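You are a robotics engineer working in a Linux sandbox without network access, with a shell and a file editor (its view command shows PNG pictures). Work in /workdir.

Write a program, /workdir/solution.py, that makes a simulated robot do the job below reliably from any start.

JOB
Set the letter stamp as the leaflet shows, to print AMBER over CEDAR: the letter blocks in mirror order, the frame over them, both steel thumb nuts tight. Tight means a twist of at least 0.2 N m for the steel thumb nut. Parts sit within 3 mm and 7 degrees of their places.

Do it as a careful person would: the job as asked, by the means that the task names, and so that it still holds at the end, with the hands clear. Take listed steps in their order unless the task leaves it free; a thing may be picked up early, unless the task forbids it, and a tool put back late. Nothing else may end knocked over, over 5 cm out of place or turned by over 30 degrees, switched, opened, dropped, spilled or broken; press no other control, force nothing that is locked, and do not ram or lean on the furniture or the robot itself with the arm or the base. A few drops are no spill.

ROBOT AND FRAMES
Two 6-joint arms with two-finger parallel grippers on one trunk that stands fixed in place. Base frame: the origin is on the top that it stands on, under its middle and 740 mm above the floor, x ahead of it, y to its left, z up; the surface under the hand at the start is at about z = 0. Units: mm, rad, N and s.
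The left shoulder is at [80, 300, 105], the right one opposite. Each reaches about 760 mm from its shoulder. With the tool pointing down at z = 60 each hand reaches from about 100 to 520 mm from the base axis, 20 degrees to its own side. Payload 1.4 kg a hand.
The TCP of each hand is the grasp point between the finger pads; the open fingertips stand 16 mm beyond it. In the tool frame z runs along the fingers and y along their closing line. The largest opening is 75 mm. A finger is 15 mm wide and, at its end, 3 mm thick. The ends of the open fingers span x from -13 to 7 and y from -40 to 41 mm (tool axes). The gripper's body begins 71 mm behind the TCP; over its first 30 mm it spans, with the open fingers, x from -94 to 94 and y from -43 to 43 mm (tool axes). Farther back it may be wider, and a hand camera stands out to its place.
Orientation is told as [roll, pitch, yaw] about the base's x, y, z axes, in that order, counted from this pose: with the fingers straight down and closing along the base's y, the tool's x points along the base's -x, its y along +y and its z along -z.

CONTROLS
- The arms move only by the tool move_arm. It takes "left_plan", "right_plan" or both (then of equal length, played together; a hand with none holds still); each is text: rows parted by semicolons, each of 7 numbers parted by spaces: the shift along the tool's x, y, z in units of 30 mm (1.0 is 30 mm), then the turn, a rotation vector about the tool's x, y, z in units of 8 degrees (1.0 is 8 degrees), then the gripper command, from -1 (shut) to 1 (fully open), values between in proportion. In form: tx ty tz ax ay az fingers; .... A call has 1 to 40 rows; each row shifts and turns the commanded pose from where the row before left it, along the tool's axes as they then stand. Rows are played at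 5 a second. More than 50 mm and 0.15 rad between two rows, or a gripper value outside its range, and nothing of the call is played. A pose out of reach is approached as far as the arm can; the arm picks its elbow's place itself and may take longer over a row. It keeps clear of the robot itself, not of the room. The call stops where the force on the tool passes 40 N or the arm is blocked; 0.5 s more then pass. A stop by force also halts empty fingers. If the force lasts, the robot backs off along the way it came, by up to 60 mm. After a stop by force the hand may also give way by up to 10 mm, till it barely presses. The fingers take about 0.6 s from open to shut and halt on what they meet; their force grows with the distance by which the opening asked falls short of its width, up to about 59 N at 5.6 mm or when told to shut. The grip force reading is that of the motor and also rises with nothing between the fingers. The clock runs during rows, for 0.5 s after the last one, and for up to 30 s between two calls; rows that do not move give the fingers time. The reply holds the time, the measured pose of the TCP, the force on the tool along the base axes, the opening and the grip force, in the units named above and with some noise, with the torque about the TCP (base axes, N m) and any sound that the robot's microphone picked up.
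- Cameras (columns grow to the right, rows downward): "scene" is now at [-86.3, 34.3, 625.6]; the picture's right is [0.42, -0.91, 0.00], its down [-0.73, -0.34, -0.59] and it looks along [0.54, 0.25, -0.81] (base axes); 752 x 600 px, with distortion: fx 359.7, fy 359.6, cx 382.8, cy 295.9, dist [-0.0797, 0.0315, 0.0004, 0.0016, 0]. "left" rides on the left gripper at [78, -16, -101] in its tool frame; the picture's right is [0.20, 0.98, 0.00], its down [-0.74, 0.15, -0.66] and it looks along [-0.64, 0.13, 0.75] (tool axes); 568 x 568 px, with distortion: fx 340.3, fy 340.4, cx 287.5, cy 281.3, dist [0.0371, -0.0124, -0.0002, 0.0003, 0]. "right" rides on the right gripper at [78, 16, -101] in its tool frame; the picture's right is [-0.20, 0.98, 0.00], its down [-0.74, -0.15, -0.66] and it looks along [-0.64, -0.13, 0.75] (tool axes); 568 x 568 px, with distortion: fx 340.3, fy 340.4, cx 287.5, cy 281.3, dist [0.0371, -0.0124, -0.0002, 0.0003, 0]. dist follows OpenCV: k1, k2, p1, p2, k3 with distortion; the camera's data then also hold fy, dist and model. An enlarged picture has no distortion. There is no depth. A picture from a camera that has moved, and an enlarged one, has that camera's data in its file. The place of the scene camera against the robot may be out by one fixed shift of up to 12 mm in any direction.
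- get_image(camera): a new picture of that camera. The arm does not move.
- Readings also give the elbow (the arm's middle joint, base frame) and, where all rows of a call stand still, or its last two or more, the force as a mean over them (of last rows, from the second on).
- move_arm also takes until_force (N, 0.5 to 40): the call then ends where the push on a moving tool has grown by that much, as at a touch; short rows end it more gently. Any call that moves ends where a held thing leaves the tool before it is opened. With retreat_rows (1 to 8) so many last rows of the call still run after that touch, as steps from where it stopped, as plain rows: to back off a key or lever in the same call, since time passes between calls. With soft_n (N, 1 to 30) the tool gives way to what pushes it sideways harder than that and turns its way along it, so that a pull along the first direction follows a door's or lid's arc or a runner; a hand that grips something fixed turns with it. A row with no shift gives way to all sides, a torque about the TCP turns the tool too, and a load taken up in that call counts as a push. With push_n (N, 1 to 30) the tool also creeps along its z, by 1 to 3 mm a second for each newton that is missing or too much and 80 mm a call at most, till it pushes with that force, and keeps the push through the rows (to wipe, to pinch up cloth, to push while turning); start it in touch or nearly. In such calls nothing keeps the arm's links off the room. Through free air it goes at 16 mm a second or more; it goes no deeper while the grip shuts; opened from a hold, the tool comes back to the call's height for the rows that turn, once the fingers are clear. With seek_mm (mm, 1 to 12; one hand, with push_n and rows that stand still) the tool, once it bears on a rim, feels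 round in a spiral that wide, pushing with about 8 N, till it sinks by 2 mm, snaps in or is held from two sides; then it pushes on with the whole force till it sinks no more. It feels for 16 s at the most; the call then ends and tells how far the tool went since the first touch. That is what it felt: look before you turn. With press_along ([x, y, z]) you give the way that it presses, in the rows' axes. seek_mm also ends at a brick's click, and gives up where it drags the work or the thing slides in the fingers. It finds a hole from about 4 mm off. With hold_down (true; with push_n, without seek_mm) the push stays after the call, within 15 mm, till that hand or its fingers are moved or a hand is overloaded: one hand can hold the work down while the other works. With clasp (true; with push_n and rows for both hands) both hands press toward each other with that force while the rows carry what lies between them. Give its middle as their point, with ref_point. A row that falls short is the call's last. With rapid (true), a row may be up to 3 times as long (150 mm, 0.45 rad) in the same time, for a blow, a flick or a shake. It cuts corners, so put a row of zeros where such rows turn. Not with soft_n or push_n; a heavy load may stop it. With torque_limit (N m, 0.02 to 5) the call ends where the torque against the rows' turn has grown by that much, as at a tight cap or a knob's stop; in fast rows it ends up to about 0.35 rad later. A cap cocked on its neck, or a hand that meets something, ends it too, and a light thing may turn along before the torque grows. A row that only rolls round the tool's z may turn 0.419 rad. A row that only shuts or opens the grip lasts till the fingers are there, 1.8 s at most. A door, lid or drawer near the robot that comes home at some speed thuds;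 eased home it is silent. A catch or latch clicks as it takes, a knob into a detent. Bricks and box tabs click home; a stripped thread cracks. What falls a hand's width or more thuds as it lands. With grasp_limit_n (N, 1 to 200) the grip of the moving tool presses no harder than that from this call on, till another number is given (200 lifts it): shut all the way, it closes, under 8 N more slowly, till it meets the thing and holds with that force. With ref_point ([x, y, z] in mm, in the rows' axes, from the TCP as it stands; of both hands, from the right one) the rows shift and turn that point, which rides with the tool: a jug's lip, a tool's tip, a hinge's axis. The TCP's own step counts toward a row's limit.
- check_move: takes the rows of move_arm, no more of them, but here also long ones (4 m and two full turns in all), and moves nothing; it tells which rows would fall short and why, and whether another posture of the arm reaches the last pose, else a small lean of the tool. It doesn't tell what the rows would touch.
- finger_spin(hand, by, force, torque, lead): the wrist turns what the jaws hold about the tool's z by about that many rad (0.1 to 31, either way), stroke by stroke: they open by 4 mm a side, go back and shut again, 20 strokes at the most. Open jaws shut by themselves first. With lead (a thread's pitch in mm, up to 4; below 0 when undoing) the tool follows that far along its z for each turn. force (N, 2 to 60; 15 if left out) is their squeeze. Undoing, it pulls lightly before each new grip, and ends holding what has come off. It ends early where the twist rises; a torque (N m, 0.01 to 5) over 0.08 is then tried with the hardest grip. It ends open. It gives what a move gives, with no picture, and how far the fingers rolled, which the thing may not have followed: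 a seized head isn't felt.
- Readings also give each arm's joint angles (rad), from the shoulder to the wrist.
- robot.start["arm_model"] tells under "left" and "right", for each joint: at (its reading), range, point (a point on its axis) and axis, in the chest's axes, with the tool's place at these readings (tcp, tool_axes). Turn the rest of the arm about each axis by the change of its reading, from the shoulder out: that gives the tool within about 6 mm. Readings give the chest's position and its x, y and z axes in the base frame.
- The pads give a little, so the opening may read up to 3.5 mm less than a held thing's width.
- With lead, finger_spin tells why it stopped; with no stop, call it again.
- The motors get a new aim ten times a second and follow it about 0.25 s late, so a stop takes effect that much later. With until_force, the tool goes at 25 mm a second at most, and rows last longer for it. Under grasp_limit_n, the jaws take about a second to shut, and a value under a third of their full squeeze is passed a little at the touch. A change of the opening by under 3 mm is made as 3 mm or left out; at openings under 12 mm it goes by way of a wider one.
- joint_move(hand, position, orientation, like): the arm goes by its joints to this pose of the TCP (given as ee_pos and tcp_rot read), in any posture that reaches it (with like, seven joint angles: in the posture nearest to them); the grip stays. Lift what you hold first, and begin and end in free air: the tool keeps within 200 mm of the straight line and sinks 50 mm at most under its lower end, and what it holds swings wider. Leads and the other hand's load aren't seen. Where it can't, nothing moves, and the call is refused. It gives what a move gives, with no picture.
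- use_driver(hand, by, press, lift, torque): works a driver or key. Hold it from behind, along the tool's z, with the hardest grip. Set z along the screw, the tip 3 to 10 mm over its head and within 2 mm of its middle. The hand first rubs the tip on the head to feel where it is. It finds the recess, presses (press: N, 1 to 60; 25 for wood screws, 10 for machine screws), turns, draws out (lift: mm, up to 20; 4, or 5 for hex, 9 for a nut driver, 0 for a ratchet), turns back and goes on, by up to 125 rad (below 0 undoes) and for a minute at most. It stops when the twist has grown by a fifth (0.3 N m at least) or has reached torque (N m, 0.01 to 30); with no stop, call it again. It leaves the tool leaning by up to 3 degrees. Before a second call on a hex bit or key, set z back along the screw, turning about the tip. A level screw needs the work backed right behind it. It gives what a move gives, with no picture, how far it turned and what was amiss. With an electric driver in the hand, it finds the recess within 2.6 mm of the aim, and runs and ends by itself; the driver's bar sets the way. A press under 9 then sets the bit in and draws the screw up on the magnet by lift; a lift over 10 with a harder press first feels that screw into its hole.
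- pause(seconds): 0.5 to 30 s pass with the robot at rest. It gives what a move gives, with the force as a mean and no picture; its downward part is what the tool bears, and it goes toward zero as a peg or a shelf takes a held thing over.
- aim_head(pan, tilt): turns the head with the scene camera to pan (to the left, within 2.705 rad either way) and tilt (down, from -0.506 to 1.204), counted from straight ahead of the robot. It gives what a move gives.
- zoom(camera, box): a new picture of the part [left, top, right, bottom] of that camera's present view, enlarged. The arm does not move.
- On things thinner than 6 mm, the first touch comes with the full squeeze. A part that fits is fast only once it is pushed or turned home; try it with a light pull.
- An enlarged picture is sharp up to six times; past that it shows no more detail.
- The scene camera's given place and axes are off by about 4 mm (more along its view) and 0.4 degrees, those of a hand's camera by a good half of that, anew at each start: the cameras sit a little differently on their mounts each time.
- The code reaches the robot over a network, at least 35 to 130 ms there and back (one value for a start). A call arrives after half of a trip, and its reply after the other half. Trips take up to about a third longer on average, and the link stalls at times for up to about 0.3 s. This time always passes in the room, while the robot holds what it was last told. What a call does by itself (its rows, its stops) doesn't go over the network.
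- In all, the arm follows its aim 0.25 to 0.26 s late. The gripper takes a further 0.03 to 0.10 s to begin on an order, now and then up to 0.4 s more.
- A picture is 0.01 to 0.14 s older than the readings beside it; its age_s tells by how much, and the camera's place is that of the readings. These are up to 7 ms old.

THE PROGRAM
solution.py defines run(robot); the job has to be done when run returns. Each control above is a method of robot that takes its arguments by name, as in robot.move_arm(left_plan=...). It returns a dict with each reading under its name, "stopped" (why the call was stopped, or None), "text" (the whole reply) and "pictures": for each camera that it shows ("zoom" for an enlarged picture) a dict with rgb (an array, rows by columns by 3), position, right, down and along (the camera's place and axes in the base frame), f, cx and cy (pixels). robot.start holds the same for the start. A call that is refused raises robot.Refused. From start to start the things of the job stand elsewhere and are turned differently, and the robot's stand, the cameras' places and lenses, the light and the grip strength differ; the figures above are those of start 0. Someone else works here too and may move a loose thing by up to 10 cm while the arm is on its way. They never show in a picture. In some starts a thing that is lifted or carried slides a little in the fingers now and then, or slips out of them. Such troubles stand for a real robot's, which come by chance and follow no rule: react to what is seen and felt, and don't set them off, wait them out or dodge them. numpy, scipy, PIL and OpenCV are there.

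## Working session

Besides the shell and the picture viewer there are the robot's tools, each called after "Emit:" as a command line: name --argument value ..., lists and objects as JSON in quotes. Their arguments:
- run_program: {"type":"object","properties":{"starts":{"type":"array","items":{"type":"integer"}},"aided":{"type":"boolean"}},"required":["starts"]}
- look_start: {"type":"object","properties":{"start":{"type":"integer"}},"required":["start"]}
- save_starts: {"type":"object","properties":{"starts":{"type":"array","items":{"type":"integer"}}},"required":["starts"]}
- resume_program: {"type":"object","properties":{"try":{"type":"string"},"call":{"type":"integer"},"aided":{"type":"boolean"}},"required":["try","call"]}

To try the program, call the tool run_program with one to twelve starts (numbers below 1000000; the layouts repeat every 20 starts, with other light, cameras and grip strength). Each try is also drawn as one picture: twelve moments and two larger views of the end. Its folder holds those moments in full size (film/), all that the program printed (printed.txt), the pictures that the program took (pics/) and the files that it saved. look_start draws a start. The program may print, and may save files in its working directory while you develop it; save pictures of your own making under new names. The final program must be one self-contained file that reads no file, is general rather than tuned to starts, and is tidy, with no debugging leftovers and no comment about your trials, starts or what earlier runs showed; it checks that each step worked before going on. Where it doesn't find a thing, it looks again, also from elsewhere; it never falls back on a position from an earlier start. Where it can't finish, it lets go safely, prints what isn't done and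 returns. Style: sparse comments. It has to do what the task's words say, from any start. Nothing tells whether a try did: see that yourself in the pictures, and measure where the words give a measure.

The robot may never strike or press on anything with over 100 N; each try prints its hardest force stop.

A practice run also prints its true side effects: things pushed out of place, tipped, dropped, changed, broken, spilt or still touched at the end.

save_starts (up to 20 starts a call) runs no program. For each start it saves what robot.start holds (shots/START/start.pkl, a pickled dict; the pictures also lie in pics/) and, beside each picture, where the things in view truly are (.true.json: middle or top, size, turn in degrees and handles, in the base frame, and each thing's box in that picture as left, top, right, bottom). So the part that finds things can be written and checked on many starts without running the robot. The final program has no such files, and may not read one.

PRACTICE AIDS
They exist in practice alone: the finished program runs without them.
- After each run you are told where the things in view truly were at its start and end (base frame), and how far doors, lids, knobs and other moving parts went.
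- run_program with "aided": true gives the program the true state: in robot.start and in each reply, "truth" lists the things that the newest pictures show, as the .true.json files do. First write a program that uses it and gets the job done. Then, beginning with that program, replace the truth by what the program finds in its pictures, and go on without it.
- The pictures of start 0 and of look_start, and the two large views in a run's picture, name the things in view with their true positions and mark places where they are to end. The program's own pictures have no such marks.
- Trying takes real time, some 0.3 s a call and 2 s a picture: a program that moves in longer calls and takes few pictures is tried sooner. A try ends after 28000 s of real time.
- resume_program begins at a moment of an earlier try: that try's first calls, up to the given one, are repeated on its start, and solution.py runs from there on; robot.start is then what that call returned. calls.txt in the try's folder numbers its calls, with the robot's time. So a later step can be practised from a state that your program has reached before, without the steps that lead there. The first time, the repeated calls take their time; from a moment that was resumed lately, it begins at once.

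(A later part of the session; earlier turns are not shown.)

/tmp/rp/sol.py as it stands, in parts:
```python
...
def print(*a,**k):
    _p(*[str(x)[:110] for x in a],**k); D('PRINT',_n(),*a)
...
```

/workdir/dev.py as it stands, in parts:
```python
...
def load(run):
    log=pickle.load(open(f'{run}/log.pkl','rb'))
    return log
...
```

Emit:
run_program --starts '[35,36,37,38]'

```text
start 35: the program ran to its end; ended at 1461 s after 671 calls; force stops 0; side effects: none; picture: runs/027_start35/film.png
truly, at the start (base frame, mm): brass letter holder middle [148.0, -1.0, 21.0], turned 107.0 degrees; letter a middle [380.0, 176.0, 19.0], turned -89.0 degrees; letter a middle [381.0, 134.0, 19.0], turned -89.0 degrees; letter b middle [381.0, 92.0, 19.0], turned -89.0 degrees; letter c middle [382.0, 50.0, 19.0], turned -89.0 degrees; letter d middle [382.0, 8.0, 19.0], turned -89.0 degrees; letter e middle [383.0, -34.0, 19.0], turned -89.0 degrees; letter e middle [384.0, -76.0, 19.0], turned -89.0 degrees; letter m middle [337.0, 91.0, 19.0], turned -89.0 degrees; letter r middle [338.0, 7.0, 19.0], turned -89.0 degrees; letter r middle [339.0, -35.0, 19.0], turned -89.0 degrees; locking frame middle [439.0, 111.0, 21.0], turned -89.0 degrees; steel thumb nut middle [441.0, -7.0, 14.0], turned 91.0 degrees; steel thumb nut middle [441.0, -65.0, 14.0], turned 91.0 degrees; mould pipe middle [433.0, -225.0, 50.0], turned -90.0 degrees; mould pipe middle [343.0, -225.0, 50.0], turned -90.0 degrees
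truly, at the end (base frame, mm): brass letter holder middle [148.0, -2.0, 21.0], turned 107.0 degrees; letter a middle [123.0, 23.0, 25.0], turned 106.0 degrees; letter a middle [169.0, -11.0, 25.0], turned 107.0 degrees; letter b middle [132.0, -7.0, 25.0], turned 107.0 degrees; letter c middle [156.0, 34.0, 25.0], turned 107.0 degrees; letter d middle [165.0, 3.0, 25.0], turned 107.0 degrees; letter e middle [160.0, 18.0, 25.0], turned 107.0 degrees; letter e middle [137.0, -22.0, 25.0], turned 107.0 degrees; letter m middle [128.0, 9.0, 25.0], turned 106.0 degrees; letter r middle [173.0, -26.0, 25.0], turned 106.0 degrees; letter r middle [141.0, -37.0, 25.0], turned 107.0 degrees; locking frame middle [149.0, -2.0, 24.0], turned -73.0 degrees; steel thumb nut middle [130.0, 60.0, 35.0], turned 61.0 degrees; steel thumb nut middle [167.0, -63.0, 35.0], turned 58.0 degrees; cross divider middle [262.0, 390.0, 29.0], turned -90.0 degrees; cross divider middle [228.0, 390.0, 29.0], turned -90.0 degrees
Done: the stamp is set and both nuts are tight.
calls 672 pics 245

start 36: the program ran to its end; ended at 1122 s after 506 calls; force stops 0; side effects: none; picture: runs/027_start36/film.png
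truly, at the start (base frame, mm): brass letter holder middle [255.0, 16.0, 21.0], turned -94.0 degrees; letter a middle [413.0, 141.0, 19.0], turned -91.0 degrees; letter a middle [413.0, 99.0, 19.0], turned -91.0 degrees; letter b middle [412.0, 57.0, 19.0], turned -91.0 degrees; letter c middle [411.0, 15.0, 19.0], turned -91.0 degrees; letter d middle [411.0, -27.0, 19.0], turned -91.0 degrees; letter e middle [410.0, -69.0, 19.0], turned -91.0 degrees; letter e middle [409.0, -111.0, 19.0], turned -91.0 degrees; letter m middle [368.0, 58.0, 19.0], turned -91.0 degrees; letter r middle [367.0, -26.0, 19.0], turned -91.0 degrees; letter r middle [366.0, -68.0, 19.0], turned -91.0 degrees; locking frame middle [470.0, 74.0, 21.0], turned -91.0 degrees; steel thumb nut middle [468.0, -44.0, 14.0], turned 89.0 degrees; steel thumb nut middle [467.0, -102.0, 14.0], turned 89.0 degrees; mould pipe middle [433.0, -225.0, 50.0], turned -90.0 degrees; mould pipe middle [343.0, -225.0, 50.0], turned -90.0 degrees
truly, at the end (base frame, mm): brass letter holder middle [254.0, 16.0, 21.0], turned -95.0 degrees; letter a middle [268.0, -16.0, 25.0], turned -95.0 degrees; letter a middle [238.0, 33.0, 25.0], turned -94.0 degrees; letter b middle [271.0, 15.0, 25.0], turned -95.0 degrees; letter c middle [234.0, -13.0, 25.0], turned -94.0 degrees; letter d middle [237.0, 18.0, 25.0], turned -95.0 degrees; letter e middle [272.0, 30.0, 25.0], turned -95.0 degrees; letter e middle [235.0, 2.0, 25.0], turned -95.0 degrees; letter m middle [270.0, -1.0, 25.0], turned -95.0 degrees; letter r middle [274.0, 46.0, 25.0], turned -95.0 degrees; letter r middle [240.0, 49.0, 25.0], turned -95.0 degrees; locking frame middle [254.0, 17.0, 24.0], turned -95.0 degrees; steel thumb nut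 middle [260.0, 80.0, 35.0], turned 63.0 degrees; steel thumb nut middle [248.0, -47.0, 35.0], turned 62.0 degrees; cross divider middle [262.0, 390.0, 29.0], turned -90.0 degrees; cross divider middle [228.0, 390.0, 29.0], turned -90.0 degrees
Looking again: the nut is not where it was
Done: the stamp is set and both nuts are tight.
calls 507 pics 187

start 37: the program ran to its end; ended at 1971 s after 916 calls; force stops 0; side effects: none; picture: runs/027_start37/film.png
truly, at the start (base frame, mm): brass letter holder middle [146.0, -117.0, 21.0], turned 151.0 degrees; letter a middle [370.0, -6.0, 19.0], turned -85.0 degrees; letter a middle [373.0, -48.0, 19.0], turned -85.0 degrees; letter b middle [376.0, -90.0, 19.0], turned -85.0 degrees; letter c middle [380.0, -131.0, 19.0], turned -85.0 degrees; letter d middle [383.0, -173.0, 19.0], turned -85.0 degrees; letter e middle [386.0, -215.0, 19.0], turned -85.0 degrees; letter e middle [390.0, -257.0, 19.0], turned -85.0 degrees; letter m middle [333.0, -93.0, 19.0], turned -85.0 degrees; letter r middle [339.0, -177.0, 19.0], turned -85.0 degrees; letter r middle [343.0, -219.0, 19.0], turned -85.0 degrees; locking frame middle [433.0, -67.0, 21.0], turned -85.0 degrees; steel thumb nut middle [442.0, -185.0, 14.0], turned 95.0 degrees; steel thumb nut middle [447.0, -242.0, 14.0], turned 95.0 degrees; letter t middle [346.0, -261.0, 19.0], turned -85.0 degrees; long divider middle [398.0, 190.0, 29.0], turned -90.0 degrees
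truly, at the end (base frame, mm): brass letter holder middle [147.0, -116.0, 21.0], turned 152.0 degrees; letter a middle [169.0, -109.0, 25.0], turned 151.0 degrees; letter a middle [111.0, -117.0, 25.0], turned 151.0 degrees; letter b middle [139.0, -131.0, 25.0], turned 151.0 degrees; letter c middle [127.0, -86.0, 25.0], turned 152.0 degrees; letter d middle [155.0, -101.0, 25.0], turned 151.0 degrees; letter e middle [141.0, -94.0, 25.0], turned 152.0 degrees; letter e middle [153.0, -139.0, 25.0], turned 152.0 degrees; letter m middle [125.0, -124.0, 25.0], turned 151.0 degrees; letter r middle [166.0, -146.0, 25.0], turned 151.0 degrees; letter r middle [182.0, -116.0, 25.0], turned 152.0 degrees; locking frame middle [147.0, -116.0, 24.0], turned -28.0 degrees; steel thumb nut middle [203.0, -147.0, 35.0], turned 106.0 degrees; steel thumb nut middle [91.0, -86.0, 35.0], turned -143.0 degrees; mould pipe middle [253.0, -425.0, 50.0], turned -90.0 degrees; mould pipe middle [343.0, -425.0, 50.0], turned -90.0 degrees
Looking again: the right hand stopped: stopped in row 9 (right hand): the held thing left the tool; the commanded pose is now
Looking again: the nut is not where it was
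Looking again: the nut does not sit in its place
Looking again: the nut does not sit in its place
Looking again: the nut does not sit in its place
Looking again: the nut does not get tight
Looking again: the nut does not sit in its place
Looking again: no hand has room to turn the nut
Not done: a nut is not tight
calls 917 pics 335

start 38: the program ran to its end; ended at 1492 s after 675 calls; force stops 0; side effects: none; picture: runs/027_start38/film.png
truly, at the start (base frame, mm): brass letter holder middle [241.0, 24.0, 21.0], turned 72.0 degrees; letter a middle [403.0, 71.0, 19.0], turned -89.0 degrees; letter a middle [403.0, 29.0, 19.0], turned -89.0 degrees; letter b middle [403.0, -13.0, 19.0], turned -89.0 degrees; letter c middle [404.0, -55.0, 19.0], turned -89.0 degrees; letter d middle [404.0, -97.0, 19.0], turned -89.0 degrees; letter e middle [405.0, -139.0, 19.0], turned -89.0 degrees; letter e middle [405.0, -181.0, 19.0], turned -89.0 degrees; letter m middle [359.0, -13.0, 19.0], turned -89.0 degrees; letter r middle [360.0, -97.0, 19.0], turned -89.0 degrees; letter r middle [361.0, -139.0, 19.0], turned -89.0 degrees; locking frame middle [461.0, 6.0, 21.0], turned -89.0 degrees; steel thumb nut middle [462.0, -112.0, 14.0], turned 91.0 degrees; steel thumb nut middle [463.0, -170.0, 14.0], turned 91.0 degrees; mould pipe middle [433.0, -325.0, 50.0], turned -90.0 degrees; mould pipe middle [343.0, -325.0, 50.0], turned -90.0 degrees
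truly, at the end (base frame, mm): brass letter holder middle [241.0, 24.0, 21.0], turned 72.0 degrees; letter a middle [235.0, 60.0, 25.0], turned 72.0 degrees; letter a middle [253.0, 5.0, 25.0], turned 72.0 degrees; letter b middle [225.0, 30.0, 25.0], turned 71.0 degrees; letter c middle [267.0, 49.0, 25.0], turned 72.0 degrees; letter d middle [257.0, 19.0, 25.0], turned 72.0 degrees; letter e middle [221.0, 15.0, 25.0], turned 72.0 degrees; letter e middle [262.0, 34.0, 25.0], turned 71.0 degrees; letter m middle [230.0, 45.0, 25.0], turned 72.0 degrees; letter r middle [248.0, -11.0, 25.0], turned 71.0 degrees; letter r middle [216.0, 0.0, 25.0], turned 71.0 degrees; locking frame middle [242.0, 25.0, 24.0], turned -108.0 degrees; steel thumb nut middle [261.0, 85.0, 35.0], turned -96.0 degrees; steel thumb nut middle [221.0, -36.0, 35.0], turned 82.0 degrees; mould pipe middle [253.0, -325.0, 50.0], turned -90.0 degrees; mould pipe middle [343.0, -325.0, 50.0], turned -90.0 degrees
Looking again: the nut does not sit in its place
Done: the stamp is set and both nuts are tight.
calls 676 pics 264
```

```bash
cd /workdir && cat sm.sh ex.sh lg.sh; ./sm.sh 027_start37 | cut -c1-220 | tail -90
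```

```text
#!/bin/sh
for r in "$@"; do echo; printf "== $r "; awk '/^   try/{n++} /^TAKE/{printf "%s",substr($4,1,1)} /^DOWN/{printf "{down %s %s %s}",$2,$3,$5; n=0} /^SET/{printf "%s%s ",$3,(n>1?"(" n ")":""); n=0} /\] stroke/{printf "."} /^TIGHT/{printf "T "} /^PRINT|STOP|HEARD|REFUSED/{print "\n   " substr($0,1,110)}' runs/$r/dev.txt; done; echo
#!/bin/sh
# ex.sh run from to : log lines of these calls
awk -v a=$2 -v b=$3 '{ if (match($0,/\[[0-9]+\]/) && RSTART<4) n=substr($0,RSTART+1,RLENGTH-2)+0; else if ($1 ~ /^(TAKE|SET|PRINT|DOWN|TIGHT|STOP)$/) n=$2+0; if (n>=a && n<=b) print }' runs/$1/dev.txt | grep -v "\] seat [0-9] " | sed 's/array//g; s/np.float64//g; s/  */ /g; s/(the readings.*//; s/([(]*\[/[/g; s/\[ /[/g' | cut -c1-${4:-130}
#!/bin/sh
# lg.sh run n : tidy tail
tail -n ${2:-12} runs/$1/dev.txt | sed 's/array//g; s/np.float64//g; s/  */ /g; s/(the readings.*//; s/([(]*\[/[/g' | cut -c1-140

== 027_start37 rR rE r{down 81 B 5.8}rB rM rA rC rE rD rA rR rframe frame rnut .............
     STOP 407 stopped in row 9 (right hand): the torque grew by the amount asked; the commanded pose is now the m
.T r
     STOP 434 stopped in row 9 (right hand): the held thing left the tool; the commanded pose is now the measured

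   PRINT 434 Looking again: the right hand stopped: stopped in row 9 (right hand): the held thing left the tool; 
r
   PRINT 452 Looking again: the nut is not where it was
r
   PRINT 504 Looking again: the nut does not sit in its place
r
   PRINT 539 Looking again: the nut does not sit in its place
r
   PRINT 574 Looking again: the nut does not sit in its place
..............................................
   PRINT 870 Looking again: the nut does not get tight
l
   PRINT 904 Looking again: the nut does not sit in its place

   PRINT 916 Looking again: no hand has room to turn the nut

   PRINT 916 Not done: a nut is not tight
```

View /workdir/runs/027_start37/film.png

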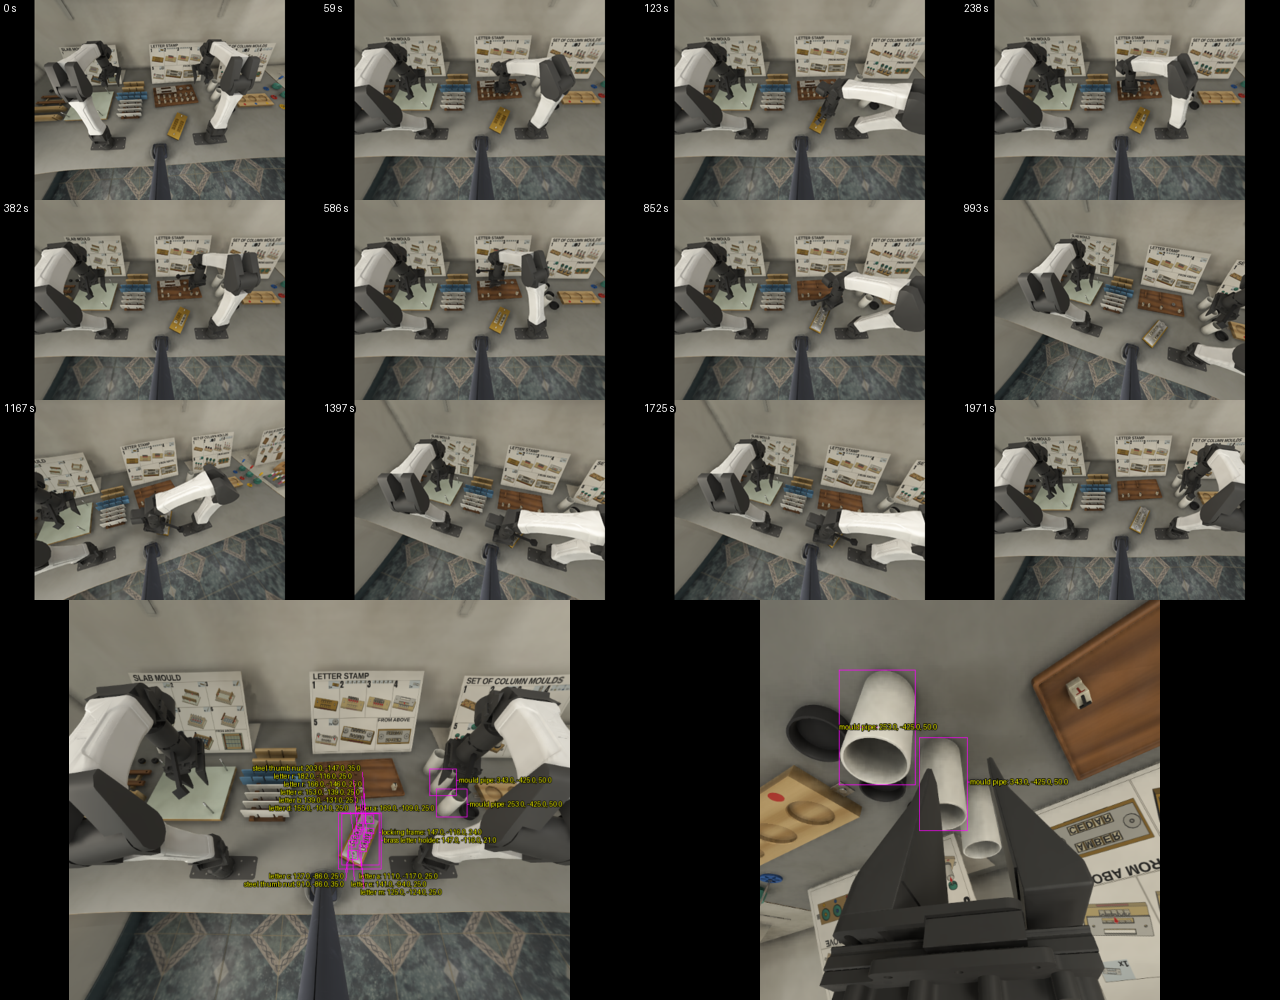

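```bash
cd /workdir && ./ex.sh 027_start37 415 600 150 | grep -v gather | grep -v "sight head" | cut -c1-150 | head -150
```

```text
 [422] twists [0. 0.16 0.22 0.27 0.31 0.32 0.39 0.36 0.45 0.42]
TIGHT 424
TAKE 424 nut right lean 7
 [426] sight right tray [0.06, -0.38, -2.21, -0.78, 0.03, -0.16]), 0.9, 140) 0.2
 [426] find nut [0.7 0.03 0. -0. 0. -0. ] 0.0
 [428] sight right tray [0.17, -0.19, -1.05, -0.53, 0.28, 0.04]), 0.86, 140) 0.2
 [428] find nut [-0.07 0.23 0. 0. -0. -0. ] 0.0
 [428] settled [0.56 0.21 0.37 -0.42 0.03 0.21]
 [430] grip 24.8 True
 [431] sight right tray [0.2 , -0.38, -1.57, -0.62, -0.1 , -0.16]), 0.89, 109) 0.1
 [432] in_hand nut standing [-0.43 -0.19 0.05 -0. 0.03 0. ] 0.98 42
 STOP 434 stopped in row 9 (right hand): the held thing left the tool; the commanded pose is now the measured one clock: 934.9 | left_ee_pos: [253.7, 
PRINT 434 Looking again: the right hand stopped: stopped in row 9 (right hand): the held thing left the tool; the commanded pose is now the measured o
 [443] seat 10 frame True [0.32 0.05 0.93 0.06 0.35 0.25] 0.99 324 
 [443] seat 11 nut True [-0. -0.03 0.56 0.12 0.08 0. ] 0.91 60 
 survey R(184.2,-143.2,12.0,152) E(170.4,-135.8,12.0,152) B(156.6,-128.4,12.0,152) M(142.9,-121.0,12.0,152) A(129.1,-113.6,12.0,152) R(200.3,-113.2,12
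 [450] sight right tray [0.35, -0.79, 1.01, 0.02, 0.29, -0.11]), 0.86, 198) 0.2
TAKE 450 nut right lean 0
 [452] sight right tray [-0.51, 0.73, -0.22, 0.05, 0.21, 0.05]), 0.95, 138) 0.1
PRINT 452 Looking again: the nut is not where it was
 [461] seat 10 frame True [-0.11 0.26 1.24 0.11 0.31 0.15] 0.97 330 
 [461] seat 11 nut True [-0.06 -0.11 0.16 0.29 -0.02 -0. ] 0.92 60 
 survey R(182.2,-144.1,12.0,152) E(168.4,-136.8,12.0,152) B(154.6,-129.4,12.0,152) M(140.8,-122.0,12.0,152) A(127.1,-114.6,12.0,152) R(198.3,-114.1,12
 [465] sight right tray [2.8 , 0.23, -0.41, -0.16, -0.07, -0.4 ]), 0.82, 174) 0.2
TAKE 465 nut right lean 7
 [467] sight right tray [0.51, 0.29, -0.84, 0.18, -0.02, -0.11]), 0.86, 127) 0.1
 [467] find nut [-1.05 -1.64 0. 0. 0. 0. ] 0.0
 [467] settled [-0.69 0.05 -2.15 0.49 -0.05 0.71]
 [469] grip 24.8 True
 [470] sight right tray [0.26, 0.73, -0.16, -0.04, 0.02, -0.1 ]), 0.85, 112) 0.1
 [471] in_hand nut standing [-2.52 0.32 -0.03 0. 0.02 -0. ] 0.71 42
 [474] sight right holder [1.39, 0.09, 1.81, 0.38, 0.8 , -0.23]), 0.77, 265) 0.5
 [475] sight right holder [0.35, 0.08, 0.21, -0. , 0.23, 0.02]), 0.77, 374) 0.7
 [475] in_hand nut [-0.14 0.06 0.03 0.03 -0.13 -0. ] 0.63 42
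 [477] sight right holder [-0.32, -0.08, -0.2 , 0.11, 0.01, -0.12]), 0.85, 332) 0.4
 [477] in_hand nut [-0.96 -0.04 1.83 -0.01 0.78 0. ] 0.74 42
 [479] sight right holder [0.27, 0.23, 0.07, 0.08, 0.01, -0.03]), 0.85, 327) 0.6
 [479] in_hand nut [-1. -0.09 1.85 -0.05 0.75 0.01] 0.7 42
 [479] settled [-0.13 -0.36 -0.26 -0.04 -0.08 0.13]
 [481] sight right holder [-0.75, -0.12, -0.59, 0.04, 0.05, 0.04]), 0.82, 322) 0.5
 [481] in_hand nut [-2.15 -0.12 1.11 -0.06 9.4 0.01] 0.57 38
 try [-0.05 0.38 -0.26] [-0.04 -0.08 0.13] -> [3.07 4.14 0.29] [4.33 -7.29 -0.03] [1.9, 0.8, 16.8]
 [483] sight right holder [1.18, 0.18, 0.48, -0.01, -0.01, -0.11]), 0.78, 317) 0.5
 [483] in_hand nut [0.74 -0.2 0.7 -0.08 16.53 0.03] 0.74 39
 [485] sight right holder [0.64, -0.3 , 0.18, 0.74, -0.16, -0.26]), 0.82, 327) 0.9
 [485] in_hand nut [0.79 -0.24 0.7 -0.11 16.65 0.03] 0.74 40
 [487] sight right holder [-0.09, 0.18, -0.15, 0.21, 0.01, -0.07]), 0.83, 322) 0.6
 [487] in_hand nut [0.78 -0.26 0.69 -0.14 16.63 0.04] 0.75 40
 [489] sight right holder [-0.19, 0.27, -0.01, 0.12, 0.01, -0.03]), 0.83, 328) 0.6
 [489] in_hand nut [0.79 -0.26 0.74 -0.16 16.74 0.05] 0.75 40
 [489] settled [-0.42 0.69 0.14 0.2 -0.24 -0.23]
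 [491] sight right holder [-0.37, -0.77, -1.22, -0.06, 0.04, 0.03]), 0.85, 311) 0.4
 [491] in_hand nut [0.83 -0.27 0.82 -0.19 16.97 0.05] 0.73 40
 [493] sight right holder [0.34, -0.74, -1.35, -0.36, -0.06, -0.14]), 0.85, 310) 0.4
 [493] in_hand nut [0.47 -0.26 0.52 -0.19 17.46 0.05] 0.74 37
 try [0.69 -0.41 0.14] [0.2 -0.24 -0.23] -> [1.78 0.45 1.76] [0.15 -0.53 -0.69] [-2.8, -2.8, 23.9]
 [495] sight right holder [0.46, 1.2 , 2.04, 0.54, 0.03, -0.08]), 0.83, 320) 0.6
 [495] in_hand nut [0.47 -0.27 0.44 -0.2 17.51 0.06] 0.78 37
 [497] sight right holder [-0.2 , 0.18, -0.16, 0.11, -0. , -0.01]), 0.83, 323) 0.6
 [497] in_hand nut [0.52 -0.26 0.44 -0.19 17.61 0.05] 0.71 37
 [499] sight right holder [0.34, -0.12, 0.07, 0.06, 0.04, -0.09]), 0.85, 320) 0.7
 [499] in_hand nut [0.54 -0.25 0.36 -0.18 17.61 0.05] 0.78 37
 [499] settled [0.39 0.58 -0.3 0.1 0. -0.3 ]
 [501] sight right holder [-0.13, 0.41, 0.08, 0.1 , -0.04, -0.04]), 0.85, 292) 0.3
 [501] in_hand nut [0.59 -0.24 0.38 -0.19 17.78 0.06] 0.8 37
 try [-0.07 -0.7 -0.3 ] [0.1 0. -0.3] -> [-0.16 -0.05 6.19] [0.15 -0.37 -0.39] [-0.3, -0.3, 0.7]
 [504] sight right holder [0.13, -0.16, 0.26, 0.24, -0.01, -0.03]), 0.86, 325) 0.4
 [504] seat 12 nut False [0.04 -0.17 -3.52 0.08 0.16 0. ] 0.61 54 
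PRINT 504 Looking again: the nut does not sit in its place
 [513] seat 10 frame True [0.55 0.11 0.65 -0.02 0.36 0.29] 0.97 389 
 [513] seat 11 nut True [-0.01 0.05 0.98 -0.08 0.16 0. ] 0.93 60 
 [513] seat 12 nut False [-0.09 0.02 -3.37 -0.18 0.16 0. ] 0.81 58 
 survey R(187.0,-144.3,12.0,152) E(173.3,-136.9,12.0,152) B(159.5,-129.5,12.0,152) M(145.8,-122.0,12.0,152) A(132.0,-114.6,12.0,152) R(203.2,-114.3,12
 [518] sight right holder [-1.62, 2.28, 1.03, 0.75, 0.32, -0.04]), 0.84, 357) 0.6
TAKE 518 nut right lean 0
 [520] sight right holder [-0.74, 0.78, -0.52, -0.03, 0.11, 0.03]), 0.87, 298) 0.3
 [520] find nut [0.07 0.55 -0. 0. -0. 0. ] 0.1
 [522] sight right holder [-0.01, 0.07, 0.05, -0.05, -0.01, 0.02]), 0.87, 300) 0.3
 [522] find nut [-0.07 0.07 0. 0. 0. -0. ] 0.0
 [522] settled [0.65 0.46 -0.77 -0.18 0.14 -0.1 ]
 [524] grip 24.1 True
 [525] sight right holder [-0.54, 0.61, 0.04, 0.05, -0.04, 0.06]), 0.87, 269) 0.4
 [526] in_hand nut standing [-0.19 -0.54 -0.03 -0. -0.03 -0. ] 0.78 30
 [529] sight right holder [0.16, -0.45, 0.04, 0.03, -0.04, -0.03]), 0.84, 332) 0.6
 [530] sight right holder [0.33, 0.12, -0.22, -0.2 , -0.02, -0.01]), 0.83, 367) 0.6
 [530] in_hand nut [0.14 0.01 -0.1 -0.01 -0.13 0. ] 0.68 43
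 [532] sight right holder [-0.48, 0.22, -0.15, -0.12, 0.11, -0.05]), 0.92, 293) 0.2
 [532] in_hand nut [2.11 0.14 -2.34 0.03 1.43 0. ] 0.82 42
 [534] sight right holder [0.25, 0.2 , 0.1 , -0.06, 0.07, -0.06]), 0.89, 289) 0.3
 [534] in_hand nut [2.14 0.17 -2.4 0.05 1.38 0. ] 0.76 42
 [534] settled [0.53 0.1 -1.66 -0.04 -0.02 -0.23]
 [536] sight right holder [-0.77, 0.1 , 0.29, 0.1 , 0.43, 0.09]), 0.87, 295) 0.3
 [536] in_hand nut [2.22 0.2 -2.38 0.07 1.48 0. ] 0.8 42
 try [-0.42 -0.34 -1.66] [-0.04 -0.02 -0.23] -> [-0.38 -0.17 7.63] [0.2 0.12 -0.26] [-0.3, -0.5, 0.2]
 [539] sight right holder [0.35, -0.1 , -0.21, -0.18, -0.03, -0.01]), 0.9, 330) 0.3
 [539] seat 12 nut False [-0.21 0.1 -3.54 -0.28 -0.22 -0. ] 0.68 60 
PRINT 539 Looking again: the nut does not sit in its place
 [548] seat 10 frame True [0.53 0.12 0.41 -0.07 0.2 0.21] 0.97 326 
 [548] seat 11 nut True [-0.09 0.06 1.28 -0.08 0. 0. ] 0.92 60 
 [548] seat 12 nut False [-0.11 0.08 -4.42 -0.12 0.11 0. ] 0.83 58 
 survey R(184.2,-142.6,12.0,152) E(170.5,-135.1,12.0,152) B(156.7,-127.7,12.0,152) M(143.0,-120.3,12.0,152) A(129.2,-112.9,12.0,152) R(200.4,-112.6,12
 [553] sight right holder [1.62, 0.02, 0.12, 0.29, 0.03, -0.02]), 0.73, 278) 0.9
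TAKE 553 nut right lean 0
 [555] sight right holder [-0.49, 0.28, 0.12, 0.16, 0.12, -0.11]), 0.75, 244) 0.8
 [555] find nut [3.12 -0.54 -6.2 0. -0. 0. ] 0.1
 [557] sight right holder [-0. , -0.28, -0.03, 0.12, 0.12, -0.02]), 0.73, 258) 0.9
 [557] find nut [-0.14 0.01 0. -0. 0. -0. ] 0.1
 [557] settled [0.13 0.1 -0.44 -0.02 0.16 0.23]
 [559] grip 24.5 True
 [560] sight right holder [-1.34, 0.41, 0.77, 0.22, 0.85, 0.43]), 0.75, 252) 0.7
 [561] in_hand nut standing [0.73 -0.43 -0.02 -0.01 0.03 0. ] 0.85 30
 [564] sight right holder [0.86, -0.01, -0.01, 0.13, -0.04, -0.14]), 0.76, 269) 0.5
 [565] sight right holder [0.02, 0.16, 0.11, 0.05, -0.02, -0.05]), 0.76, 376) 0.7
 [565] in_hand nut [0.04 -0.01 -0.02 -0.02 0.28 0. ] 0.71 44
 [567] sight right holder [-0.56, 0.47, 0.1 , 0.18, 0.1 , -0.02]), 0.88, 346) 0.4
 [567] in_hand nut [1.2 0.01 -1.16 -0.01 1.58 0. ] 0.85 43
 [569] sight right holder [-0.09, -0.31, 0.01, 0.04, 0.1 , -0.03]), 0.89, 339) 0.4
 [569] in_hand nut [1.2 0.04 -1.14 -0.01 1.49 -0. ] 0.76 43
 [569] settled [-0.05 -0.18 -0.95 -0.29 -0.17 0.4 ]
 [571] sight right holder [-0.49, 0.67, 0.11, 0.11, 0.11, 0.08]), 0.89, 326) 0.3
 [571] in_hand nut [1.23 0.03 -1.17 -0.02 1.51 -0. ] 0.86 43
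 try [-0.05 0.18 -0.95] [-0.29 -0.17 0.4 ] -> [0.78 0.27 6.57] [-0.18 -0.17 0.33] [-0.1, -0.6, 0.5]
 [574] sight right holder [0.43, -0.1 , 0.53, 0.13, -0.04, 0.04]), 0.9, 351) 0.2
 [574] seat 12 nut False [0.02 -0.13 -3.14 0. 0.23 0. ] 0.58 60 
PRINT 574 Looking again: the nut does not sit in its place
 [583] seat 10 frame True [0.61 -0.01 0.91 0.11 0.32 0.18] 0.98 317 
 [583] seat 11 nut True [0.01 -0.03 1.2 0.15 0.14 0. ] 0.92 60 
 [583] seat 12 nut True [-0.02 0.08 -1.77 -0.01 0.08 0. ] 0.75 58 
 survey R(182.8,-142.9,12.0,152) E(169.0,-135.5,12.0,152) B(155.3,-128.1,12.0,152) M(141.5,-120.7,12.0,152) A(127.7,-113.4,12.0,152) R(198.9,-112.9,12
 [587] sight right holder [3.18, 1.24, 0.88, 0.69, 0.22, -0.21]), 0.83, 386) 0.6
 [589] sight right holder [-0.55, 0.04, 0.14, -0.42, -0.03, -0.05]), 0.87, 350) 0.4
 [591] sight right holder [0.25, 0.03, 0.05, -0.12, 0.01, -0.11]), 0.87, 362) 0.4
 [591] settled [-0.53 0.1 0.47 -0.04 -0.08 0.06]
 [595] sight right holder [-0.15, 0.03, 0.36, 0.05, 0.07, -0.23]), 0.81, 342) 0.5
 [596] grip 24.5 True
 [597] stroke 93.54 None 23.69 [-0.5, -0.5, 0.3] 0.04 24.5
 [600] sight right holder [-0.14, 0.41, 1.03, 0.05, 0.08, -0.46]), 0.83, 353) 0.5
```

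```bash
cd /workdir && ./ex.sh 027_start37 590 916 150 | grep -v gather | grep -v "sight " | cut -c1-150 | head -90; ./sm.sh 027_start35 027_start36 027_start38
```

```text
 [591] settled [-0.53 0.1 0.47 -0.04 -0.08 0.06]
 [596] grip 24.5 True
 [597] stroke 93.54 None 23.69 [-0.5, -0.5, 0.3] 0.04 24.5
 [603] grip 24.1 True
 [604] stroke 93.54 None 24.09 [1.0, 1.2, 2.2] 0.02 24.1
 [610] grip 24.1 True
 [611] stroke 93.54 None 23.65 [1.2, 2.7, -0.1] 0.03 24.1
 [615] grip 24.1 True
 [616] stroke 93.54 None 23.64 [0.4, 1.6, -0.1] 0.01 24.1
 [620] grip 24.5 True
 [621] stroke 93.54 None 23.75 [1.3, 2.5, 0.4] 0.0 24.5
 [625] grip 24.8 True
 [626] stroke 93.54 None 24.3 [0.9, 2.0, 0.2] 0.01 24.8
 [630] grip 24.8 True
 [631] stroke 93.54 None 24.09 [-0.2, 2.3, 1.3] 0.01 24.8
 [635] grip 24.8 True
 [636] stroke 93.54 None 23.66 [0.8, 1.0, -0.1] 0.05 24.8
 [640] grip 24.8 True
 [641] stroke 93.54 None 24.01 [-1.1, 0.5, -0.8] 0.04 24.8
 [645] grip 24.5 True
 [646] stroke 93.54 None 23.8 [0.8, 0.5, 3.5] 0.03 24.5
 [650] grip 24.1 True
 [651] stroke 93.54 None 23.65 [1.3, 0.9, 0.4] 0.05 24.1
 [657] grip 24.1 True
 [658] stroke 93.54 None 23.88 [1.9, 1.4, 1.7] 0.03 24.1
 [667] grip 24.1 True
 [668] stroke 93.54 None 23.46 [1.9, 1.6, 5.5] 0.04 24.1
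 [676] grip 24.1 True
 [677] stroke 93.54 None 24.05 [5.0, -0.4, 6.7] 0.01 24.1
 [686] grip 24.1 True
 [687] stroke 93.54 None 23.49 [0.4, 2.8, 0.1] 0.05 24.1
 [696] grip 24.1 True
 [697] stroke 93.54 None 23.14 [4.5, -0.3, 13.6] 0.06 24.1
 [703] grip 24.1 True
 [704] stroke 93.54 None 23.48 [5.6, -3.5, 12.7] 0.06 24.1
 [708] grip 24.1 True
 [709] stroke 93.54 None 23.52 [3.3, -0.6, 12.3] 0.04 24.1
 [713] grip 24.5 True
 [714] stroke 93.54 None 23.5 [3.4, -4.4, 11.4] -0.04 24.5
 [718] grip 24.5 True
 [719] stroke 93.54 None 23.54 [3.9, -2.1, 12.0] 0.02 24.5
 [723] grip 24.5 True
 [724] stroke 93.54 None 23.54 [3.3, -2.7, 10.9] 0.03 24.5
 [730] grip 24.8 True
 [731] stroke 93.54 None 23.57 [4.7, -2.8, 12.5] 0.07 24.8
 [740] grip 24.8 True
 [741] stroke 93.54 None 23.61 [5.2, -1.1, 8.8] 0.07 24.8
 [745] grip 24.8 True
 [746] stroke 93.54 None 23.92 [2.2, -1.2, 5.6] 0.07 24.8
 [754] grip 24.8 True
 [755] stroke 93.54 None 23.85 [5.0, -0.1, 8.8] 0.04 24.8
 [763] grip 24.8 True
 [764] stroke 93.54 None 24.1 [0.1, 1.1, 0.8] 0.06 24.8
 [772] grip 24.8 True
 [773] stroke 93.54 None 23.87 [0.7, 1.4, 1.1] -0.03 24.5
 [777] grip 24.5 True
 [778] stroke 93.54 None 23.86 [0.0, 1.1, 0.3] 0.03 24.5
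 [782] grip 24.1 True
 [783] stroke 93.54 None 23.44 [1.1, 1.9, -0.5] 0.04 24.1
 [787] grip 24.5 True
 [788] stroke 93.54 None 23.74 [0.6, 2.5, -0.8] 0.02 24.5
 [792] grip 24.5 True
 [793] stroke 93.54 None 22.97 [1.5, 2.9, 3.2] 0.08 24.5
 [799] grip 24.8 True
 [800] stroke 93.54 None 23.5 [0.8, 0.1, 4.2] 0.04 24.8
 [804] grip 24.8 True
 [805] stroke 93.54 None 23.7 [1.2, 2.6, 0.4] 0.07 24.8
 [809] grip 24.8 True
 [810] stroke 93.54 None 24.21 [1.7, 1.3, -0.4] 0.04 24.8
 [814] grip 24.8 True
 [815] stroke 93.54 None 23.6 [2.1, 1.8, 1.2] 0.08 24.8
 [819] grip 24.5 True
 [820] stroke 93.54 None 23.69 [1.1, 1.4, 0.1] 0.0 24.5
 [824] grip 24.5 True
 [825] stroke 93.54 None 24.14 [0.7, 1.6, -0.4] 0.02 24.5
 [829] grip 24.5 True
 [830] stroke 93.54 None 23.83 [1.1, 1.7, 0.6] 0.03 24.5
 [834] grip 24.1 True
 [835] stroke 93.54 None 23.85 [0.8, 0.3, 0.3] 0.06 24.1
 [839] grip 24.1 True
 [840] stroke 93.54 None 23.34 [1.4, 1.4, 2.6] 0.03 24.1
 [844] grip 24.5 True
 [845] stroke 93.54 None 23.77 [0.1, 2.1, -0.5] 0.02 24.5
 [849] grip 24.5 True
 [850] stroke 93.54 None 23.84 [1.2, -1.7, 0.1] 0.02 24.5
 [854] grip 24.5 True
 [855] stroke 93.54 None 23.78 [1.3, 0.3, 0.2] 0.01 24.5
 [859] grip 24.5 True
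 [860] stroke 93.54 None 23.87 [1.4, -1.8, 1.7] 0.01 24.5
 [864] grip 24.5 True

== 027_start35 r{down 21 R 0.0}rR rE l{down 92 B 0.0}lB l{down 128 M 0.0}lM lA l{down 185 R 0.0}rR l{down 225 A 0.0}lA l{down 256 D 0.0}lD l{down 287 E 0.0}lE l{down 322 C 0.0}lC lframe frame rnut ....................
     STOP 526 stopped in row 3 (right hand): the torque grew by the amount asked; the commanded pose is now the m
.T rnut(2) .............
     STOP 648 stopped in row 8 (right hand): the torque grew by the amount asked; the commanded pose is now the m
.T 
   PRINT 671 Done: the stamp is set and both nuts are tight.

== 027_start36 lA lM lB lE lR lC rE rD lA lR lframe frame rnut .............
     STOP 351 stopped in row 7 (left hand): the torque grew by the amount asked; the commanded pose is now the me
.T l
   PRINT 370 Looking again: the nut is not where it was
rnut .............
     STOP 479 stopped in row 8 (right hand): the torque grew by the amount asked; the commanded pose is now the m
.T 
   PRINT 506 Done: the stamp is set and both nuts are tight.

== 027_start38 lA r{down 48 M 0.0}rM r{down 82 B 0.0}rB rE rR r{down 167 C 0.0}rC rE r{down 240 D 0.0}rD r{down 279 A 0.0}rA r{down 325 R 0.0}rR rframe frame r
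   PRINT 433 Looking again: the nut does not sit in its place
.............
     STOP 528 stopped in row 9 (right hand): the torque grew by the amount asked; the commanded pose is now the m
.T rnut(2) .............
     STOP 648 stopped in row 8 (left hand): the torque grew by the amount asked; the commanded pose is now the me
.T 
   PRINT 675 Done: the stamp is set and both nuts are tight.
```

```bash
cd /workdir && cat multi.py | head -50; python - <<'E'
import pickle
L=pickle.load(open('runs/027_start37/log.pkl','rb'))
for i in range(428,472):
    n,k,r=L[i]
    print(i,n,list(r.get('pictures',{})),r.get('clock'),r.get('right_ee_pos'),r.get('right_width'),(r.get('stopped') or '')[:40])
print(L[434][2]['text'][:900])
E
```

```text
"""multi.py scale half cols run:idx ... (negative idx: no overlay)"""
from show import *
scale=float(sys.argv[1]); half=int(sys.argv[2]); cols=int(sys.argv[3]); ims=[]; run=None
for a in sys.argv[4:]:
    if ':' in a: run,a=a.split(':')
    ims.append(show('runs/'+run,abs(int(a)),scale,half,int(a)>0))
sheet(ims,'/tmp/a.png',cols,[a[-6:] for a in sys.argv[4:]])
428 get_image ['right'] None None None 
429 move_arm [] 928.3 [451.6, -246.5, 26.1] 37.4 
430 move_arm [] 930.5 [452.0, -246.1, 25.6] 24.8 
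431 get_image ['right'] None None None 
432 zoom ['zoom'] None None None 
433 move_arm [] 932.2 [453.1, -245.7, 33.6] 24.8 
434 move_arm [] 934.9 [420.4, -199.2, 77.9] 0.0 stopped in row 9 (right hand): the held 
435 move_arm [] 936.1 [420.4, -199.2, 77.9] 0.0 
436 move_arm [] 937.5 [420.4, -199.0, 77.9] 6.1 
437 move_arm [] 938.3 [420.8, -199.0, 79.9] 6.1 
438 move_arm [] 944.4 [254.6, -351.4, 165.0] 6.1 
439 aim_head [] 945.5 [254.5, -351.4, 165.0] 6.1 
440 pause [] 946.5 [254.5, -351.4, 165.0] 6.1 
441 get_image ['scene'] None None None 
442 zoom ['zoom'] None None None 
443 zoom ['zoom'] None None None 
444 zoom ['zoom'] None None None 
445 zoom ['zoom'] None None None 
446 zoom ['zoom'] None None None 
447 zoom ['zoom'] None None None 
448 zoom ['zoom'] None None None 
449 move_arm [] 976.3 [390.5, -225.9, 103.7] 6.1 
450 get_image ['right'] None None None 
451 move_arm [] 980.4 [391.6, -226.6, 51.4] 37.1 
452 get_image ['right'] None None None 
453 move_arm [] 981.9 [391.6, -226.6, 51.3] 37.1 
454 move_arm [] 983.1 [391.0, -227.2, 50.0] 43.9 
455 move_arm [] 985.1 [391.3, -226.8, 81.9] 43.9 
456 move_arm [] 990.2 [252.4, -352.4, 165.1] 43.9 
457 aim_head [] 991.5 [252.3, -352.5, 165.2] 43.9 
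458 pause [] 992.6 [252.3, -352.5, 165.2] 43.9 
459 get_image ['scene'] None None None 
460 zoom ['zoom'] None None None 
461 zoom ['zoom'] None None None 
462 zoom ['zoom'] None None None 
463 zoom ['zoom'] None None None 
464 move_arm [] 1010.0 [384.8, -226.8, 102.3] 43.9 
465 get_image ['right'] None None None 
466 move_arm [] 1015.0 [383.5, -225.8, 48.2] 37.1 
467 get_image ['right'] None None None 
468 move_arm [] 1016.9 [383.5, -225.9, 27.1] 37.1 
469 move_arm [] 1019.1 [383.7, -224.8, 25.9] 24.8 
470 get_image ['right'] None None None 
471 zoom ['zoom'] None None None 
clock: 934.9
left_ee_pos: [253.7, 351.8, 166.0]
left_tcp_rot: [0.004, -0.098, 0.26]
left_wrist_force: [-0.3, -0.1, -0.3]
left_torque: [-0.03, -0.04, 0.02]
left_width: 75.1
left_gripper_force: 0.0
left_joint angles: [-0.258, -0.182, 0.0, 1.815, 1.41, 1.576, 0.002]
left_elbow: [33.0, 293.0, 364.9]
right_ee_pos: [420.4, -199.2, 77.9]
right_tcp_rot: [0.07, -0.087, 1.665]
right_wrist_force: [0.6, 0.0, -0.5]
right_torque: [-0.01, 0.02, 0.0]
right_width: 0.0
right_gripper_force: 40.1
right_joint angles: [0.342, 0.487, 0.0, 1.393, 1.309, 1.47, -1.33]
right_elbow: [194.9, -251.9, 338.1]
right joints allow a turn about the tool's z of: [3.491, -0.698]
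chest position: [-0.0, 0.2, 104.9]
chest axes: [[1.0, 0.0, 0.0], [0.0, 1.0, 0.0], [0.0, 0.0, 1.0]]
head pan, tilt: [-0.002, 1.0]
stopped in row 9 (right hand): the held thing left the tool; the commanded pose is now the measured one
```

```bash
cd /workdir && python multi.py 1 0 4 027_start37:-432 -444 -450 -452 -471 -504 -539 -600 && echo ok
```

```text
ok
```

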